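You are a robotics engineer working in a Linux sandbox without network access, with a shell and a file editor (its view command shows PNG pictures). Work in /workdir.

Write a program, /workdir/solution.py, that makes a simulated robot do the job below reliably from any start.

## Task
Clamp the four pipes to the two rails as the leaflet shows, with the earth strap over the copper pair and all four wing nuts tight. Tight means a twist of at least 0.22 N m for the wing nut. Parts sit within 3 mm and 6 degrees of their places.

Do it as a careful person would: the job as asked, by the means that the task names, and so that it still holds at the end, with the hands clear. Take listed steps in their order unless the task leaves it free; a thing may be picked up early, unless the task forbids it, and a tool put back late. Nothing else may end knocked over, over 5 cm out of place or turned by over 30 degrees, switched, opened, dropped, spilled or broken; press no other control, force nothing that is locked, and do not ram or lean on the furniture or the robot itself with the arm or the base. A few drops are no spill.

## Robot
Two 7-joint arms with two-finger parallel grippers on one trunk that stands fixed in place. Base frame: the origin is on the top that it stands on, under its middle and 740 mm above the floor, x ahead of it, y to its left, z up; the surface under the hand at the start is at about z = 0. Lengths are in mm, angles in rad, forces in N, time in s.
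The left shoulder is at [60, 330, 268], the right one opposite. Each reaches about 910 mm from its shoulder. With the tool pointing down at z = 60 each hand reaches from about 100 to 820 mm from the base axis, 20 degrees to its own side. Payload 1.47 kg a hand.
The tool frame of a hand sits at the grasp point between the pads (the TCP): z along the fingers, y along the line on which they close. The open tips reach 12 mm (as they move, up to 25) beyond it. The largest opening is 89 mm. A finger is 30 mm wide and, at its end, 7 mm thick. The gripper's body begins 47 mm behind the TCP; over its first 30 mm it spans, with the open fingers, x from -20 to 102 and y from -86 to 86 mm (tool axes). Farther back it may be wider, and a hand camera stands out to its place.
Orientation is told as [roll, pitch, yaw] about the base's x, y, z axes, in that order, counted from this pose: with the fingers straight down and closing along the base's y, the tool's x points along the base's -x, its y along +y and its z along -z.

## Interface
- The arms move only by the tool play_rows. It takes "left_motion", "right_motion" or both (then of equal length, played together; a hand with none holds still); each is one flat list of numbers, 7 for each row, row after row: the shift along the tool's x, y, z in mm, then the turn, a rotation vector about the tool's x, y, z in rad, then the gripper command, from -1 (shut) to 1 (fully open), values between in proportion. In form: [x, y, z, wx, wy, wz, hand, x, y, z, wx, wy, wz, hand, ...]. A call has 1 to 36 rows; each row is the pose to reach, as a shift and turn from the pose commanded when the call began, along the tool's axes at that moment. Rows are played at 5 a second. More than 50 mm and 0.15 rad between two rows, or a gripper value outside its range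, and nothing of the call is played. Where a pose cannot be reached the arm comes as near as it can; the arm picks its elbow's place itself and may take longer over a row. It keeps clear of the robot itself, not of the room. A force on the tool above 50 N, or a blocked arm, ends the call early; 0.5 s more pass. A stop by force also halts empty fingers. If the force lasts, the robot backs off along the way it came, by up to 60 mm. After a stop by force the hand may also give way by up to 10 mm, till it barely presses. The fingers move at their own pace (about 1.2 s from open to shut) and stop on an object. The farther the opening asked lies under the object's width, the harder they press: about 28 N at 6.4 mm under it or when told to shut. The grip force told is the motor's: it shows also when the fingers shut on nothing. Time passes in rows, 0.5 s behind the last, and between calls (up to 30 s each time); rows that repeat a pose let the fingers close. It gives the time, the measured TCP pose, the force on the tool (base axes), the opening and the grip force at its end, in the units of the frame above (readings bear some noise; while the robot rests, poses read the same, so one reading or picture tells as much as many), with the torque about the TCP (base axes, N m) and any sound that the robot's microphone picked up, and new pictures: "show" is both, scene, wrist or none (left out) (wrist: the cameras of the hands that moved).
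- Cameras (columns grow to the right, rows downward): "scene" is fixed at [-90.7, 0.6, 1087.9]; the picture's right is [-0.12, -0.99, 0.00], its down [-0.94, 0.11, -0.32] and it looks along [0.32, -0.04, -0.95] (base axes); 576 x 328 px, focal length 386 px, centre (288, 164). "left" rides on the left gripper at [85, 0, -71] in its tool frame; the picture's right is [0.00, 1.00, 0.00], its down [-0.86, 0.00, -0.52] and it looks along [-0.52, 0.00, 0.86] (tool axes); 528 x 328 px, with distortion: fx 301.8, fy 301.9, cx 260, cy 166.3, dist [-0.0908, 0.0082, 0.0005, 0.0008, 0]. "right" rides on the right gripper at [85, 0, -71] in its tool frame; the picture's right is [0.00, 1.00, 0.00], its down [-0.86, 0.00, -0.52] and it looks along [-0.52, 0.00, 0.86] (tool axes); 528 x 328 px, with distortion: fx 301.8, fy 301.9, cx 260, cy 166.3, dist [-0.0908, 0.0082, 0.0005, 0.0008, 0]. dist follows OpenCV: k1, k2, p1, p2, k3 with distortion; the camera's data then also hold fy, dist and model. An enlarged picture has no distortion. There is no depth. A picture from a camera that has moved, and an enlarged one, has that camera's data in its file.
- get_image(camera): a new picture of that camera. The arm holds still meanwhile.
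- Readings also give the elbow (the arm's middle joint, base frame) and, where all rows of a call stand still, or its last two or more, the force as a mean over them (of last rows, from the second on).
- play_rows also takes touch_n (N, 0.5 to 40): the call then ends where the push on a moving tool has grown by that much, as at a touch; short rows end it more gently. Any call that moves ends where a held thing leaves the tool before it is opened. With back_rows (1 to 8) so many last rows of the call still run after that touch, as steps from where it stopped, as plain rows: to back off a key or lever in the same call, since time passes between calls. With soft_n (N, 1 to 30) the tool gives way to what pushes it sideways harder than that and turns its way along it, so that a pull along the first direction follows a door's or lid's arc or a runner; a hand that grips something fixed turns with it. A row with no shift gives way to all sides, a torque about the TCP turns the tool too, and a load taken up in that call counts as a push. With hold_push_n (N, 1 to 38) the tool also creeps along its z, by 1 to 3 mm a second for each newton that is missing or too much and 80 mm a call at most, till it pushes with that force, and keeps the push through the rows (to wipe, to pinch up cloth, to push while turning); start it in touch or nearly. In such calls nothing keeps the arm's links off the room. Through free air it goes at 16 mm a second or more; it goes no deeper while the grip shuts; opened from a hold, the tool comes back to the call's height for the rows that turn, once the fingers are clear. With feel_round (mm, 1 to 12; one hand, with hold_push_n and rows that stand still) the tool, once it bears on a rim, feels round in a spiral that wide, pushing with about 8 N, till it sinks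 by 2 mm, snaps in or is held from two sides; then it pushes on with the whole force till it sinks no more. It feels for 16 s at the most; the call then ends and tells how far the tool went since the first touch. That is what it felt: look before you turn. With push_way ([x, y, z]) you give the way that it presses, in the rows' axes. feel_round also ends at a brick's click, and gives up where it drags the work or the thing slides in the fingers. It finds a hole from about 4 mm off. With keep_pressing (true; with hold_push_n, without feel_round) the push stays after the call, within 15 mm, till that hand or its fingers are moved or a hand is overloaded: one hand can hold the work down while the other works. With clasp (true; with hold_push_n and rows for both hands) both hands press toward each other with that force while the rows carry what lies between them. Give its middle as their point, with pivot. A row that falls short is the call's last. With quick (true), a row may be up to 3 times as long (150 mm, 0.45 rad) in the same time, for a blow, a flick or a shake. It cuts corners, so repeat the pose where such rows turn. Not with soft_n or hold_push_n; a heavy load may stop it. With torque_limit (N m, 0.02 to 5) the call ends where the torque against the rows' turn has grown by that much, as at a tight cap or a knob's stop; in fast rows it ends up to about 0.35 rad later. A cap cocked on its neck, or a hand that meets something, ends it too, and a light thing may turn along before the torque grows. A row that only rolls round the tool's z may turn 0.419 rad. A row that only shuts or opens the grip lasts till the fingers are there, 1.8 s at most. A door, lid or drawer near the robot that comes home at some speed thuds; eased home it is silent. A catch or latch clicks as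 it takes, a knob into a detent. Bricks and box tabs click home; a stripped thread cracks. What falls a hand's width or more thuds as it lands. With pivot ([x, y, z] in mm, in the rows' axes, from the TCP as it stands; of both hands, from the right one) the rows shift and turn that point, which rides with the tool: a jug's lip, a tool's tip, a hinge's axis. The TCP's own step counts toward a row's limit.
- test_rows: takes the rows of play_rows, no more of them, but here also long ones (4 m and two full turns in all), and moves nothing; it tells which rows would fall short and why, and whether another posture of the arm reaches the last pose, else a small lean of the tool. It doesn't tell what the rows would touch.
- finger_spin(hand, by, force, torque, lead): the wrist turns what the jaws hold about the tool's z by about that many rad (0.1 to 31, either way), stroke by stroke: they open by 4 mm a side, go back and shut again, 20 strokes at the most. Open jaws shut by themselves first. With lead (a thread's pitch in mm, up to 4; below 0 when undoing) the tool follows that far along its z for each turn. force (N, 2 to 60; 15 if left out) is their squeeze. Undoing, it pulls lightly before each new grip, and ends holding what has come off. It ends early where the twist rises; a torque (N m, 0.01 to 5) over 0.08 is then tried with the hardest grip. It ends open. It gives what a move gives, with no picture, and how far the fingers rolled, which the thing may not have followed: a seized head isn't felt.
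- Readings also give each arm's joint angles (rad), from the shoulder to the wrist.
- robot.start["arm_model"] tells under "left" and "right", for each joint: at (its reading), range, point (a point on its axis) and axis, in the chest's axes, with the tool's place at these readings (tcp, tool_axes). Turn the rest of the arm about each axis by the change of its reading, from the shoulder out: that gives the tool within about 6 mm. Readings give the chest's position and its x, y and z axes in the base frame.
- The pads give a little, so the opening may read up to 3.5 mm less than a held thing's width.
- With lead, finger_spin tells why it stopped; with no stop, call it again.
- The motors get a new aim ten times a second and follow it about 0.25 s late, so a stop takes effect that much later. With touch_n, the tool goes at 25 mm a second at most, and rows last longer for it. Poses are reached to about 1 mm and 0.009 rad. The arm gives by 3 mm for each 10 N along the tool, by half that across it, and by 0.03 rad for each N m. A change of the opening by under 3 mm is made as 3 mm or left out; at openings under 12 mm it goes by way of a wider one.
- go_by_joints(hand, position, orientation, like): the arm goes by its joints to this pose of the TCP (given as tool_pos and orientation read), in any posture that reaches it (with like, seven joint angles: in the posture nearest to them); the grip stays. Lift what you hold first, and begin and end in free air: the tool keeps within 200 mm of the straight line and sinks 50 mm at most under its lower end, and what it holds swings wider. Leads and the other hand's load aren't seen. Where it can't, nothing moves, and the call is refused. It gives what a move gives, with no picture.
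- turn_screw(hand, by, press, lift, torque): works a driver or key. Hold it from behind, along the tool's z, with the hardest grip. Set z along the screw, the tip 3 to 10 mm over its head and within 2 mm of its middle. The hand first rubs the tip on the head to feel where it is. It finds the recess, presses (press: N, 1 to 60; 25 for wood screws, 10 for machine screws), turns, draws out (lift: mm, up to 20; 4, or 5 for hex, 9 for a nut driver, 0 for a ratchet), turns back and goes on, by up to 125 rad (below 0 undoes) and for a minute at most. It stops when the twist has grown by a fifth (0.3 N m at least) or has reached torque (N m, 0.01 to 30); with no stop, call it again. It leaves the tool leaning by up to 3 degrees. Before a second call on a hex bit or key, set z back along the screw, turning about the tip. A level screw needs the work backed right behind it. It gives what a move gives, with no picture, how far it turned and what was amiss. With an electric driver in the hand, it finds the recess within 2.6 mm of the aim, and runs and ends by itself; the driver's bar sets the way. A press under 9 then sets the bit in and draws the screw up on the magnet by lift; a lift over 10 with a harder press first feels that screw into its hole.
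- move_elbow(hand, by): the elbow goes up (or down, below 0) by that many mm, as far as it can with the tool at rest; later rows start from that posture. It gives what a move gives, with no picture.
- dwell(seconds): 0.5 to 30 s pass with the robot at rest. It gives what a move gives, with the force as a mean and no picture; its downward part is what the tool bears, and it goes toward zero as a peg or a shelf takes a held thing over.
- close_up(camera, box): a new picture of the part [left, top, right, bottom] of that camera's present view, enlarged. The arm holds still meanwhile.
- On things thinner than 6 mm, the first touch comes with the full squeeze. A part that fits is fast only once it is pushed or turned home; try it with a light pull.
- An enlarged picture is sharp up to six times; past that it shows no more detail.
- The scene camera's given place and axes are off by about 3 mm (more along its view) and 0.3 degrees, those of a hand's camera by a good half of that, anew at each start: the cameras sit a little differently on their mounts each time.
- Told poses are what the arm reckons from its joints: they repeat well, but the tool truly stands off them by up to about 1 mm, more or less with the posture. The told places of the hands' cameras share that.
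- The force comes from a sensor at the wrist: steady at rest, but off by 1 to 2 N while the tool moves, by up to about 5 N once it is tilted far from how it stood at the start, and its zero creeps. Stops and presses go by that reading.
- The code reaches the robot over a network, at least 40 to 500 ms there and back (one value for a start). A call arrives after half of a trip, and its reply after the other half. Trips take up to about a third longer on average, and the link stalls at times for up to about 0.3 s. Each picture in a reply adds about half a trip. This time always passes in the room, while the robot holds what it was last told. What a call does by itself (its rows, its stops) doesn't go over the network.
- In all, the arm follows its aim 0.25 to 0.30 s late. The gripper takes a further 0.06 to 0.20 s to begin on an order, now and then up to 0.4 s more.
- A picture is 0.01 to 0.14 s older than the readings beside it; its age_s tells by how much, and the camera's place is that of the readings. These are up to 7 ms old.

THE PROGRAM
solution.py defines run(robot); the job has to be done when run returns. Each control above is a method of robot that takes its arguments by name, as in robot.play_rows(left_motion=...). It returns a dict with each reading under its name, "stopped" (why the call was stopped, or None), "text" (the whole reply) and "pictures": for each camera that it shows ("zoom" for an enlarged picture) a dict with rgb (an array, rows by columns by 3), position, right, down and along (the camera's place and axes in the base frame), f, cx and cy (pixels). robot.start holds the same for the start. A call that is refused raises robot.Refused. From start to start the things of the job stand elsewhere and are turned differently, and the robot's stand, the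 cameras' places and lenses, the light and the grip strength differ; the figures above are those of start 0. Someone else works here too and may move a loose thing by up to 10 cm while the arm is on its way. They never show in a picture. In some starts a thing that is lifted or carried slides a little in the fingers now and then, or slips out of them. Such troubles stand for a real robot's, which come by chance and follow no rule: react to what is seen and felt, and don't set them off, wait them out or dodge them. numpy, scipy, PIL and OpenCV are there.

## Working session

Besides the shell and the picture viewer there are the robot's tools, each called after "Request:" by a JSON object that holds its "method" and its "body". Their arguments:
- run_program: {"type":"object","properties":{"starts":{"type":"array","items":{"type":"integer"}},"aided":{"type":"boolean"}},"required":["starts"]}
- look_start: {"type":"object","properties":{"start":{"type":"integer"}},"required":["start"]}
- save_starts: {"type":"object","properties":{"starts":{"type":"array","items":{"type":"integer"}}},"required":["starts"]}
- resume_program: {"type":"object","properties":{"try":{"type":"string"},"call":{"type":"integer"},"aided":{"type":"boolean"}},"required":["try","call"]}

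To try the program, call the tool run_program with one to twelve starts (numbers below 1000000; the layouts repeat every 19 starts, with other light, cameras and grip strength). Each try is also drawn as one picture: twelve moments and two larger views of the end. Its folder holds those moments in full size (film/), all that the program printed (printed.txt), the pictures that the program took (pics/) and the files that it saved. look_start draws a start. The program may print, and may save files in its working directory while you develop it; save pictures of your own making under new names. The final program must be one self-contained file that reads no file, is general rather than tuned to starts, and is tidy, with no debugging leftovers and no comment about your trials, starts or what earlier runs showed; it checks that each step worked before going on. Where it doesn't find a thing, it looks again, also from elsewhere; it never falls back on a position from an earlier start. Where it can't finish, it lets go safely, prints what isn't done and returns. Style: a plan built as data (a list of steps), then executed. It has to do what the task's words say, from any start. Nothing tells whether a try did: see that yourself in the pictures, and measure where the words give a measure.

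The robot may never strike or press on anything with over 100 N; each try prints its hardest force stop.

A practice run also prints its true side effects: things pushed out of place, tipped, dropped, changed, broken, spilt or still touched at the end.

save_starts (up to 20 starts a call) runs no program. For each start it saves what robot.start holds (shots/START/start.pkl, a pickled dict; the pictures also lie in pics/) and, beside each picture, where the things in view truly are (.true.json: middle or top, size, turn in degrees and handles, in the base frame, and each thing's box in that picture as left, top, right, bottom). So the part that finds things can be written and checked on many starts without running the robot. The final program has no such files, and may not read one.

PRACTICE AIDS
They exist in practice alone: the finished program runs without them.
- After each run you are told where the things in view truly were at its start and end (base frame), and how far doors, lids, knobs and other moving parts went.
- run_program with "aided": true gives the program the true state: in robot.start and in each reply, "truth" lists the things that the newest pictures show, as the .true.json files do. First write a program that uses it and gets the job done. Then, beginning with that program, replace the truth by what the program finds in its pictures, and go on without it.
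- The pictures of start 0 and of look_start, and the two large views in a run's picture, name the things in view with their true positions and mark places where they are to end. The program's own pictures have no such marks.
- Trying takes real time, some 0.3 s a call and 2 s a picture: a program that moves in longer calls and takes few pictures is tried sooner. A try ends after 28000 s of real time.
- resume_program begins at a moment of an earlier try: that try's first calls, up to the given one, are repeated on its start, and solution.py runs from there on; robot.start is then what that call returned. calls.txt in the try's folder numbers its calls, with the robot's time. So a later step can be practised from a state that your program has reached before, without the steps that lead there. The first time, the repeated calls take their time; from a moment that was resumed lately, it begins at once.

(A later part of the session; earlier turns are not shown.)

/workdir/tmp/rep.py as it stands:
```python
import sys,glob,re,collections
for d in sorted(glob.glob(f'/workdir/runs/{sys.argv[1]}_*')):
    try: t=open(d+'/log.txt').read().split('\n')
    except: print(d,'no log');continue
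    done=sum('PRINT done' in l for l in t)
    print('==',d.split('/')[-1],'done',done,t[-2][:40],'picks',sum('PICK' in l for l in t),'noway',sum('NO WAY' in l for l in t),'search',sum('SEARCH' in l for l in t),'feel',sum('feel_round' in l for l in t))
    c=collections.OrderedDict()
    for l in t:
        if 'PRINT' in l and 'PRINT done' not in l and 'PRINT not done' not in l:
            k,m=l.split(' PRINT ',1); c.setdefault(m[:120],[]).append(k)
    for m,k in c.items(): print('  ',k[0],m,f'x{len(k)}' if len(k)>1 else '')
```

Request:
{"method": "run_program", "body": {"starts": [19,23]}}

```text
start 19: the program crashed; ended at 718 s after 462 calls; force stops 0; side effects: none; picture: runs/060_start19/film.png
truly, at the start (base frame, mm): small clamp top middle [332.0, -246.0, 11.0], turned 52.0 degrees; hot copper pipe middle [340.0, 203.0, 17.0], turned -90.0 degrees; small clamp saddle middle [230.0, -254.0, 11.0], turned 99.0 degrees; small clamp top middle [41.0, -119.0, 11.0], turned 77.0 degrees; cold copper pipe middle [340.0, 253.0, 17.0], turned -90.0 degrees; large clamp saddle middle [177.0, -467.0, 14.0], turned 122.0 degrees; large clamp top middle [375.0, -441.0, 13.0], turned -74.0 degrees; waste pipe middle [340.0, 308.0, 22.0], turned -90.0 degrees; large clamp saddle middle [248.0, -373.0, 14.0], turned -88.0 degrees; large clamp top middle [442.0, -229.0, 13.0], turned 57.0 degrees; waste pipe middle [340.0, 369.0, 22.0], turned -90.0 degrees; wing nut middle [421.0, 158.0, 7.0], turned -168.0 degrees; wing nut middle [83.0, -11.0, 7.0], turned -56.0 degrees; wing nut middle [451.0, 27.0, 7.0], turned 34.0 degrees; wing nut middle [29.0, -238.0, 7.0], turned 116.0 degrees; leaflet middle [630.0, 4.0, 133.0], turned -80.0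 degrees
truly, at the end (base frame, mm): small clamp top middle [332.0, -246.0, 11.0], turned 52.0 degrees; hot copper pipe middle [340.0, 203.0, 17.0], turned -90.0 degrees; small clamp saddle middle [230.0, -254.0, 11.0], turned 99.0 degrees; small clamp top middle [560.0, 291.0, 11.0], turned -120.0 degrees; cold copper pipe middle [340.0, 253.0, 17.0], turned -90.0 degrees; large clamp saddle middle [177.0, -467.0, 14.0], turned 122.0 degrees; large clamp top middle [375.0, -441.0, 13.0], turned -74.0 degrees; waste pipe middle [340.0, 308.0, 22.0], turned -90.0 degrees; large clamp saddle middle [522.0, -530.0, 14.0], turned -150.0 degrees; large clamp top middle [442.0, -229.0, 13.0], turned 56.0 degrees; waste pipe middle [340.0, 369.0, 22.0], turned -90.0 degrees; earth strap middle [520.0, -370.0, 11.0], turned -60.0 degrees; wing nut middle [421.0, 158.0, 7.0], turned -168.0 degrees; wing nut middle [83.0, -11.0, 7.0], turned -56.0 degrees; wing nut middle [451.0, 27.0, 7.0], turned 34.0 degrees; wing nut middle [29.0, -238.0, 7.0], turned 116.0 degrees
end 717.4 462
Traceback (most recent call last):
  File "solution.py", line 2526, in run
    try: _run(Spy(robot))
         ~~~~^^^^^^^^^^^^
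  File "solution.py", line 2561, in _run
    place.search(kind,t[:3,3]); t0=_S['clock']
                      ^
UnboundLocalError: cannot access local variable 't' where it is not associated with a value

start 23: the program crashed; ended at 705 s after 519 calls; force stops 0; side effects: none; picture: runs/060_start23/film.png
truly, at the start (base frame, mm): small clamp saddle middle [86.0, 109.0, 11.0], turned 176.0 degrees; small clamp top middle [244.0, -19.0, 11.0], turned 97.0 degrees; hot copper pipe middle [340.0, 403.0, 17.0], turned -90.0 degrees; small clamp saddle middle [174.0, 213.0, 11.0], turned 149.0 degrees; small clamp top middle [186.0, -203.0, 11.0], turned -86.0 degrees; cold copper pipe middle [340.0, 453.0, 17.0], turned -90.0 degrees; large clamp saddle middle [140.0, -26.0, 14.0], turned -99.0 degrees; large clamp top middle [403.0, -200.0, 13.0], turned -85.0 degrees; waste pipe middle [340.0, 508.0, 22.0], turned -90.0 degrees; large clamp saddle middle [334.0, -250.0, 14.0], turned -114.0 degrees; large clamp top middle [527.0, -92.0, 13.0], turned -22.0 degrees; waste pipe middle [340.0, 569.0, 22.0], turned -90.0 degrees; wing nut middle [174.0, 133.0, 7.0], turned 62.0 degrees; wing nut middle [468.0, 254.0, 7.0], turned 159.0 degrees; wing nut middle [76.0, 222.0, 7.0], turned 93.0 degrees; leaflet middle [643.0, 188.0, 133.0], turned -86.0 degrees
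truly, at the end (base frame, mm): small clamp saddle middle [86.0, 109.0, 11.0], turned 176.0 degrees; small clamp top middle [244.0, -19.0, 11.0], turned 97.0 degrees; hot copper pipe middle [340.0, 403.0, 17.0], turned -90.0 degrees; small clamp saddle middle [174.0, 213.0, 11.0], turned 149.0 degrees; small clamp top middle [359.0, -51.0, 11.0], turned -90.0 degrees; cold copper pipe middle [340.0, 453.0, 17.0], turned -90.0 degrees; large clamp saddle middle [479.0, -330.0, 14.0], turned 60.0 degrees; large clamp top middle [403.0, -200.0, 13.0], turned -85.0 degrees; waste pipe middle [340.0, 508.0, 22.0], turned -90.0 degrees; large clamp saddle middle [334.0, -250.0, 14.0], turned -114.0 degrees; large clamp top middle [527.0, -92.0, 13.0], turned -22.0 degrees; waste pipe middle [340.0, 569.0, 22.0], turned -90.0 degrees; earth strap middle [352.0, 735.0, 10.0], turned 87.0 degrees; wing nut middle [174.0, 133.0, 7.0], turned 62.0 degrees; wing nut middle [189.0, 449.0, 7.0], turned -67.0 degrees; wing nut middle [468.0, 254.0, 7.0], turned 159.0 degrees
end 704.7 515
Traceback (most recent call last):
  File "solution.py", line 2526, in run
    try: _run(Spy(robot))
         ~~~~^^^^^^^^^^^^
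  File "solution.py", line 2556, in _run
    arm,_=fetch(step); untouched=[p.middle for p in place.known(kind)]
          ~~~~~^^^^^^
  File "solution.py", line 2552, in fetch
    raise Trouble('not righted')
<run_path>.Trouble: not righted
```

```bash
cd /workdir && ls runs | tail -8 && python3 tmp/rep.py 060 | head -80; cat dev/e20.py
```

```text
058_start45
058_start46
059_start41
059_start45
059_start46
059_start47
060_start19
060_start23
== 060_start19 done 0 [717|462] END cpu 81.06725045 picks 18 noway 0 search 9 feel 0
   [143|83] DROPPED earth strap [([524.0, -415.0, 10.0], [0.0, -0.0, 1.0])] 
   [157|93] RIGHTED earth strap 0 14 
   [211|126] DROPPED small top [([330.0, -246.0, 10.0], [-0.0, 0.0, 1.0]), ([576.0, 264.0, 15.0], [0.0, 1.0, 0.0])] 
   [316|192] RIGHTED small top 3 105 
   [391|238] DROPPED large saddle [([178.0, -468.0, 13.0], [-0.0, 0.0, 1.0]), ([536.0, -568.0, 13.0], [-0.0, -0.0, 1.0])] 
   [404|248] RIGHTED large saddle 0 13 
   [441|274] DROPPED earth strap [([538.0, -388.0, 11.0], [0.0, 1.0, 0.0])] 
   [700|450] FAILED earth strap 
== 060_start23 done 0 [705|515] END cpu 123.540554413 picks 21 noway 0 search 11 feel 0
   [118|80] DROPPED earth strap [([360.0, 722.0, 10.0], [-0.0, 0.0, -1.0])] 
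   [362|256] FAILED earth strap 
   [404|284] DROPPED small top [([368.0, -112.0, 11.0], [0.0, -0.0, 1.0]), ([244.0, -19.0, 11.0], [-0.0, 0.0, 1.0])] 
   [416|294] RIGHTED small top 0 11 
   [449|321] DROPPED large saddle [([335.0, -252.0, 13.0], [-0.0, 0.0, 1.0]), ([492.0, -361.0, 13.0], [0.0, 0.0, 1.0])] 
   [460|331] RIGHTED large saddle 0 11 
# parts let fall on the mat in odd turns, then righted
import random
def _run(robot):
    rnd=random.Random(str(robot.start['left_joint angles'])+str(robot.start['pictures']['scene']['position']))
    plan=make_plan(); place=Workplace(robot,[s.kind for s in plan if s.fetch]); place.survey()
    def fetch(step,part=None):
        place.refused,place.detours,missing=[],Counter(),None
        for n in range(12):
            try:
                if missing: m,missing=missing,None; place.search(m.kind,m.near)
                arm=next((a for a in place.arms if a.load),None)
                if not arm:
                    mine=[p for p in place.known(step.kind) if not any(np.linalg.norm(p.middle-o)<12 for o in untouched)]
                    g=place.take(step,mine[0] if mine else place.choose(step)); arm=g.arm
                    if g.direct: return arm,n
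                if arm.load: place.set_down(arm,place.user_of(step)); place.detours['relay']+=1
            except Trouble as t:
                print('trouble',t); missing=t if isinstance(t,Missing) else None
        raise Trouble('not righted')
    for kind,roll in CASES:
        step=next(s for s in plan if s.kind is kind)
        untouched=[]
        arm,_=fetch(step); untouched=[p.middle for p in place.known(kind)]
        tool=downward((0,0,75),0)@turn('x',roll*rnd.choice((1,-1)))
        for t in set_down_poses(arm,place.room.space(),raised(tool,-0),arm):
            if place.move(arm,t): break
        arm.load=None; arm.set_grip(min(88,arm.opening+30)); arm.go(raised(arm.aim,80))
        place.search(kind,t[:3,3]); t0=_S['clock']
        print('DROPPED',kind.name,[(p.middle.round().tolist(),p.place[2,:3].round(1).tolist()) for p in place.known(kind)])
        try: arm,n=fetch(step); print('RIGHTED',kind.name,n,round(_S['clock']-t0)); place.set_down(arm,arm)
        except Trouble as t: print('FAILED',kind.name)
    for arm in place.arms: place.withdraw(arm)
CASES=[(STRAP,70),(SMALL_TOP,70),(LARGE_SADDLE,70),(STRAP,85),(LARGE_TOP,75),(SMALL_SADDLE,75),(STRAP,60)]
```

```bash
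cd /workdir && wc -l src/*.py && cat src/h_grasp.py
```

```text
    96 src/a_core.py
    78 src/b_kin.py
   189 src/c_arm.py
   225 src/d_shapes.py
   151 src/e_vision.py
   318 src/f_find.py
   277 src/g_room.py
   293 src/h_grasp.py
   670 src/i_job.py
   101 src/j_plan.py
  2398 total
# ---------------------------------------------------------------------------------------------
# Choosing grasps and places to put things down
# ---------------------------------------------------------------------------------------------


@dataclass(eq=False)
class Grip:
    """A way to pinch a part, in the part's axes.

    The finger tips go as far as bite below its top; at least overlap of the pads must bear on it.
    A touchy grip suffers more when the hand leans.
    """
    across: tuple
    width: float
    bite: float
    overlap: float
    spare: float = 16
    slides: tuple = (0,)
    centre: tuple = None
    cost: float = 0.0
    touchy: float = 1.0

    @property
    def opening(self):
        return min(FULL_OPENING, self.width + self.spare)

    def middle(self, kind):
        return kind.shape.middle if self.centre is None else np.array(self.centre)


def block_grips(kind, bite):
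    length, width, height = kind.shape.high - kind.shape.low
    grips = [Grip((0, 1, 0), width, bite, 7, slides=(0, 16, -16)), Grip((0, 0, 1), height, 14, 7)]
    return grips + [Grip((1, 0, 0), length, bite, 7, cost=2.5)] * int(length < 80)


def pipe_grips(radius):
    return [Grip((0, 1, 0), 2 * radius, radius + 6, 5, spare=9, slides=(0, 20, -20))]


WING_FLATS = Grip((0, 1, 0), 4, 9.5, 7, spare=20)
WING_TIPS = Grip((1, 0, 0), 39, 17, 2.5, spare=9, slides=(0, 7, -7), centre=(0, 0, 19.5), touchy=2.7)
FINGER_BACK, FINGER_EDGES = (Grip((0, 1, 0), width, 17, 0, spare=0) for width in (0, 15))
GRIPS = {
    SMALL_SADDLE: block_grips(SMALL_SADDLE, 14), LARGE_SADDLE: block_grips(LARGE_SADDLE, 16),
    SMALL_TOP: block_grips(SMALL_TOP, 9.5), LARGE_TOP: block_grips(LARGE_TOP, 10),
    HOT_PIPE: pipe_grips(11), COLD_PIPE: pipe_grips(11), WASTE_PIPE: pipe_grips(16),
    STRAP: [Grip((0, 1, 0), 22, 13, 7, slides=(0, 10, -10)), Grip((0, 0, 1), 12, 13, 7, centre=(0, 0, 14))],
    NUT: [WING_FLATS, WING_TIPS, Grip((0, 0, 1), 21, 17, 2, spare=10, slides=(0, 5, -5), cost=10),
          *(Grip((side * 0.66, 0, -0.75), 31.7, 17, 2, 9, (0, 7, -7), (-side * 3.3, 0, 11.2), 6) for side in (1, -1))]}
PITCHES, ROLLS = (0, 10, -10, 20, -20, 30, -30, 45, -45), (0, 10, -10, 20, -20, 30, -30)
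PUSHERS = [*product([FINGER_BACK], (90, -90), (0, -15)), *product([FINGER_EDGES], (0, 180), (0, 15, 30))]
PUSH_GAP, PUSH_LOSS = 5, 15
LOOK_RAY = np.array([-np.sin(np.radians(25)), 0, np.cos(np.radians(25))])


@dataclass(eq=False)
class Grasp:
    """The tool's pose at a part, and either the part's pose in the shut fingers or the way it is pushed."""
    grip: Grip
    tool: np.ndarray
    held: np.ndarray
    cost: float
    push: tuple = (0, 0, 0)
    arm: Arm = None
    posture: np.ndarray = None
    direct: bool = False

    @property
    def before(self):
        return self.tool @ shift(z=-self.grip.bite - 18)

    @property
    def path(self):
        poses = self.arm.aim, self.before, self.tool, shift(*self.push) @ self.tool
        return [step for start, goal in zip(poses, poses[1:]) for step in self.arm.line(goal, start=start)]


@dataclass(eq=False)
class Load:
    """What a hand holds, with its pose in the tool, which is a guess if it turned as the fingers shut."""
    kind: Kind
    place: np.ndarray
    grip: Grip
    known: bool = True


def plain_hold(kind):
    """A part as it lies in the fingers when it was taken upright, from straight above."""
    grip = GRIPS[kind][0]
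    return Load(kind, inverse(downward((0, 0, kind.shape.high[2] - grip.bite + tip_length(grip.width)), 0)), grip)


def look_pose(tool, shape, place):
    """A tool pose, turned like the given one, from which the camera has the whole part in view."""
    seen = CAMERA[:3, 3] + max(190, 2.7 * shape.radius) * LOOK_RAY
    return pose(moved(place, shape.middle) - tool[:3, :3] @ seen, tool[:3, :3])


def overlaps(tools, part, grip):
    """How far the pads reach over the part, on the side where it is least; below 0 if they meet a wider piece of it."""
    points = part.kind.shape.points
    outward = (points - grip.middle(part.kind)) @ grip.across
    local = moved(np.linalg.inv(tools) @ part.place, points)
    depths = np.where(np.abs(local[..., 0]) < 14.5, tip_length(grip.width) - local[..., 2], -9)
    blocked = depths[:, np.abs(outward) > grip.width / 2 + 2].max(1, initial=0) > 4
    return np.where(blocked, -9, np.minimum(*(depths[:, side * outward > grip.width / 2 - 1.2].max(1) for side in (1, -1))))


def pinched(tool, part, grip):
    """The part's pose in the tool, once the pads have turned it square and brought it to the middle."""
    held = inverse(tool) @ part.place
    centre, across = moved(held, grip.middle(part.kind)), held[:3, :3] @ grip.across
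    axis = np.cross(across, (0, np.sign(across[1]), 0))
    return nudge(np.r_[centre * (1, 0, 1), unit(axis) * np.arcsin(np.linalg.norm(axis))]) @ shift(*-centre) @ held


def scoops(nut):
    """Level grips across a wing nut in any direction, for narrow places; it turns as the fingers shut."""
    shape = nut.kind.shape
    for bearing in range(0, 180, 12):
        across = turn('z', bearing)[:3, 0] @ nut.place[:3, :3]
        along = (shape.points - shape.middle) @ across
        yield Grip(across, round(np.ptp(along)), 17, 2, 7, (0, 4, -4, 8, -8),
                   shape.middle + across * (along.max() + along.min()) / 2, 16)


def grasps(space, part):
    """The grasps at which the hand has room, whichever arm takes them."""
    points, found = moved(part.place, part.kind.shape.points), []
    for grip in (*GRIPS[part.kind], *(scoops(part) if part.kind is NUT and part.perched else ())):
        across = part.place[:3, :3] @ grip.across
        slope = np.degrees(np.arcsin(across[2].clip(-1, 1)))
        choices = np.array([choice for choice in product((0, 180), grip.slides, PITCHES, ROLLS)
                            if abs(choice[3] - slope) < 27])
        if not len(choices):
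            continue
        frame = shift(*moved(part.place, grip.middle(part.kind))[:2]) @ turn('z', np.degrees(np.arctan2(-across[0], across[1])))
        along = moved(inverse(frame), points)[:, 0]
        tops = {slide: min(points[:, 2].max(), points[np.abs(along - slide) < 14.5, 2].max(initial=0) + 1)
                for slide in grip.slides}
        deep = shift(z=grip.bite / 2 - tip_length(grip.width))
        tools = np.array([frame @ shift(slide, 0, tops[slide] - grip.bite / 2) @ turn('x', roll)
                          @ downward((0, 0, 0), flip, pitch) @ deep for flip, slide, pitch, roll in choices])
        askew = np.abs(choices[:, 3] - (slope - np.clip(slope, -12, 12)))
        costs = grip.cost + np.abs(choices) @ (0, 1 / 14, grip.touchy / 12, grip.touchy / 10) + 0.3 * grip.touchy * askew
        best = np.full(len(choices), np.inf)
        lifts = np.zeros(len(choices))
        for margin, tightness in ((4, 0), (2, 1), (0, 7)):
            lift = np.maximum(0, 0.8 - space.headroom(tools, finger_points(grip.opening, grip.width), margin))
            lifted = np.array([raised(tool, height) for tool, height in zip(tools, lift)])
            overlap = overlaps(lifted, part, grip)
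            cost = np.where(overlap >= grip.overlap, costs + tightness + 3 * grip.overlap / overlap.clip(1), np.inf)
            lifts, best = np.where(cost < best, lift, lifts), np.minimum(cost, best)
        for i in np.flatnonzero(np.isfinite(best)):
            tool = raised(tools[i], lifts[i])
            found.append(Grasp(grip, tool, pinched(tool, part, grip), best[i]))
    return found


def awkwardness(space, arms, outlines):
    """A cost for how hard a part is to take from each of these places, given as the corners of the part."""
    middles = outlines.mean(1)
    cramped = sum(cost * (space.ground(outlines, margin).max(1) > height)
                  for margin, height, cost in ((8, 0, 4), (18, 0, 3), (30, 20, 3), (60, 40, 3)))
    radii = np.min([[arm.radius(middle) for middle in middles] for arm in arms], 0)
    return (cramped + np.interp(radii, (70, 100, 150, 200, 260, 560, 700), (40, 16, 7, 3, 0, 0, 6))
            + np.interp(middles[:, 0], (0, 120), (8, 0)))


def push_cost(part):
    """The least that it costs to push a part and then to take it."""
    return 8 if part.place[2, 2] > 0.9 else 13 if part.kind is NUT else 21


def pushers(height):
    """Ways to set the fingers against a part of this height that lies ahead along x; with their grips and costs."""
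    for (grip, flip, ahead), aside in product(PUSHERS, range(-45, 46, 15)):
        axes = turn('y', ahead) @ turn('x', aside) @ downward((0, 0, 0), flip)
        x, y, z = moved(axes, finger_points(grip.width, grip.width)).T
        front, side = x[z < z.min() + height + 3].max(), y[z < z.min() + 7].mean()
        for off in (0, 6, -6) if not aside else (0, -4 * np.sign(aside)):
            cost = (ahead / 17) ** 2 + abs(aside) / 10 + abs(off) / 2
            yield grip, shift(-PUSH_GAP - front, off - side, 1.5 - z.min()) @ axes, cost


def pushes(space, arms, part):
    """Strokes of the fingers that slide a part along the table to where it is easier to take."""
    corners = moved(part.place, part.kind.shape.points[::2])
    bottom, height = corners[:, 2].min(), np.ptp(corners[:, 2])
    lengths, settings, found = np.arange(0, 191, 10), list(pushers(height)), []
    for bearing in heading(part.place) + np.arange(0, 360, 15):
        frame = shift(*part.middle[:2]) @ turn('z', bearing)
        slides = lengths[:, None] * frame[:3, 0]
        sunk = (space.ground(corners + slides[:, None]) > corners[:, 2] + 1).mean(1)
        free = np.cumprod(sunk < sunk[0] + 0.02) > 0
        awkward = awkwardness(space, arms, corners + np.maximum(0, lengths - PUSH_LOSS)[:, None, None] * frame[:3, 0])
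        astray = np.max([awkwardness(space, arms, corners + (slides + side * frame[:3, 1])[:, None]) for side in (20, -20)], 0)
        costs = (push_cost(part) + awkward + 10 * (awkward > awkward[0] - 3) + lengths / 150
                 + np.maximum.accumulate((astray - awkward[0]).clip(0) * (lengths > 10)) / 4)
        costs = np.where(lengths < 40, np.inf, costs)[free]
        rear = frame @ shift(moved(inverse(frame), corners)[:, 0].min(), 0, bottom)
        for grip, setting, cost in settings if np.isfinite(costs).any() else ():
            tool, tips = rear @ setting, finger_points(grip.width, grip.width)
            if space.headroom(tool, tips, 2) < 1.5 - 0.3 * height:
                continue
            path = np.array([shift(*slide) @ tool for slide in slides[free]])
            lifts = np.maximum.accumulate(np.maximum(0, 1.5 - space.headroom(path, tips, 2)))
            able = (lifts < 0.3 * height) & (space.headroom(path, body_points(grip.width), 6) > 3)
            totals = np.where(np.cumprod(able), costs + lifts / 2 + cost, np.inf)
            found += [Grasp(grip, raised(tool, lifts[i]), None, totals[i], slides[i] + PUSH_GAP * frame[:3, 0])
                      for i in {totals[:count].argmin() for count in (6, 11, 20)} if np.isfinite(totals[i])]
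    return found


def strain(arm, joints, opening):
    """A cost for postures that are far folded or stretched, near the end of the wrist's roll, or near a column."""
    wrists = moved(arm.chain.forward(joints)[0], [(0, 0, -WRIST_LENGTH)])[:, 0]
    radii = np.linalg.norm(wrists[:, :2] - arm.chain.shoulder[:2], axis=1)
    return (np.interp(radii, (190, 260, 560, 700), (1.5, 0, 0, 2)) + np.interp(abs(joints[:, 6]), (1.6, 3), (0, 1))
            + np.interp(self_gaps(arm.chain, joints, opening), (-3, 6, 40), (3, 1, 0)) + 2 * abs(turned_over(joints)))


def within_reach(arm, space, part, options):
    """Those of the grasps that this arm can look at and come to, with the arm's strain in their cost."""
    kept = []
    for grip in {option.grip for option in options}:
        some = [option for option in options if option.grip is grip]
        tools = np.array([option.tool for option in some])
        looks = np.array([look_pose(tool, part.kind.shape, part.place) for tool in tools])
        joints, able = space.reach(arm, tools, grip.opening, 0, 0.5)
        for back in (12, 30, 55):
            able &= space.fits_hand(tools @ shift(z=-back), grip.opening, 0, 0.5)
        able[able] = space.reach(arm, looks[able], grip.opening, 6, 8, joints[able])[1]
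        if some[0].held is None:
            ends = np.array([shift(*option.push) @ option.tool for option in some])
            able[able] = space.reach(arm, ends[able], grip.opening, 0, 0.5, joints[able])[1]
        costs = strain(arm, joints, grip.opening)
        kept += [replace(some[i], arm=arm, posture=joints[i], cost=some[i].cost + costs[i]) for i in np.flatnonzero(able)]
    return kept


def righting(kind, place):
    """Turns in which a part may be put down, the best first, with a cost for how far from upright it then lies.

    A part that is let go tipped falls over by itself.
    """
    def either_way(axis, angle, cost):
        return [(turn(axis, side * angle), cost) for side in (1, -1)]

    as_it_is = pose(axes=settled(kind, place)[:3, :3])
    if kind is NUT:
        upright = [way for tip in (0, 24, 28, 32, 36, 40) for way in either_way('x', tip, max(0, tip - 30) / 5)]
        return [*upright, *either_way('x', 100, 8), (as_it_is, 12)]
    ways = [(np.eye(4), 0), (as_it_is, 16)]
    if kind is STRAP:
        ways += [way for tip, cost in ((30, 2), (34, 3), (38, 4), (126, 9)) for way in either_way('x', tip, cost)]
    elif kind not in PIPES and abs(place[2, 0]) < 0.7:
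        ways += either_way('y', 90, 8)
    return ways


def set_down_pose(load, rest):
    """The tool's pose when the load is over the origin, in this turn and as low as the hand can open; and its height."""
    place, grip = rest @ shift(*-load.kind.shape.middle), load.grip
    tool = raised(place, -moved(place, load.kind.shape.corners)[:, 2].min()) @ inverse(load.place)
    height = max(0, 3 - moved(tool, body_points(grip.opening))[:, 2].min(),
                 -0.5 - moved(tool, finger_points(grip.opening, grip.width))[:, 2].min())
    return raised(tool, height), height


def ways_down(load, place):
    """Tool poses that put a load, which was taken in this pose, on the table at the origin; with their costs."""
    ways = [(cost, *set_down_pose(load, rest)) for rest, cost in righting(load.kind, place)]
    return [(cost + height / 4 + max(0, lean(tool) - 45) / 30, tool) for cost, tool, height in ways
            if lean(tool) < 73 and height <= (0 if load.kind is NUT and cost < 8 else 15)]


def set_down_poses(arm, space, tool, user):
    """That tool pose at free spots which the user arm reaches well, the best first."""
    load = arm.load
    spots = lattice((160, 560), span(720, arm.chain.shoulder[1]), (0, 0), 40)
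    spots = spots[(space.ground(spots, load.kind.shape.radius + 36) == 0) & (np.abs(spots[:, 1]) < 1000)]
    costs = np.array([np.interp(user.radius(spot), (150, 300, 520, 700), (9, 0, 0, 4))
                      + np.interp(arm.radius(spot), (150, 300, 520, 700), (5, 0, 0, 2))
                      + np.interp(spot[0], (160, 320), (3, 0))
                      + np.linalg.norm(spot - arm.aim[:3, 3]) / 400 for spot in spots])
    best = np.argsort(costs)[:30]
    tools = np.array([shift(*spots[i]) @ turn('z', yaw) @ tool for i in best for yaw in range(0, 360, 30)])
    joints, able = space.reach(arm, [raised(tool, 6) for tool in tools], load.grip.opening, 12, 3)
    costs = np.repeat(costs[best], 12) + strain(arm, joints, load.grip.opening) + np.abs(joints - arm.joints).sum(1) / 7
    costs += np.interp(np.abs(joints[:, 6]), (0.4, 0.7), (1, 0))
    return [tools[i] for i in np.argsort(costs) if able[i]]
```

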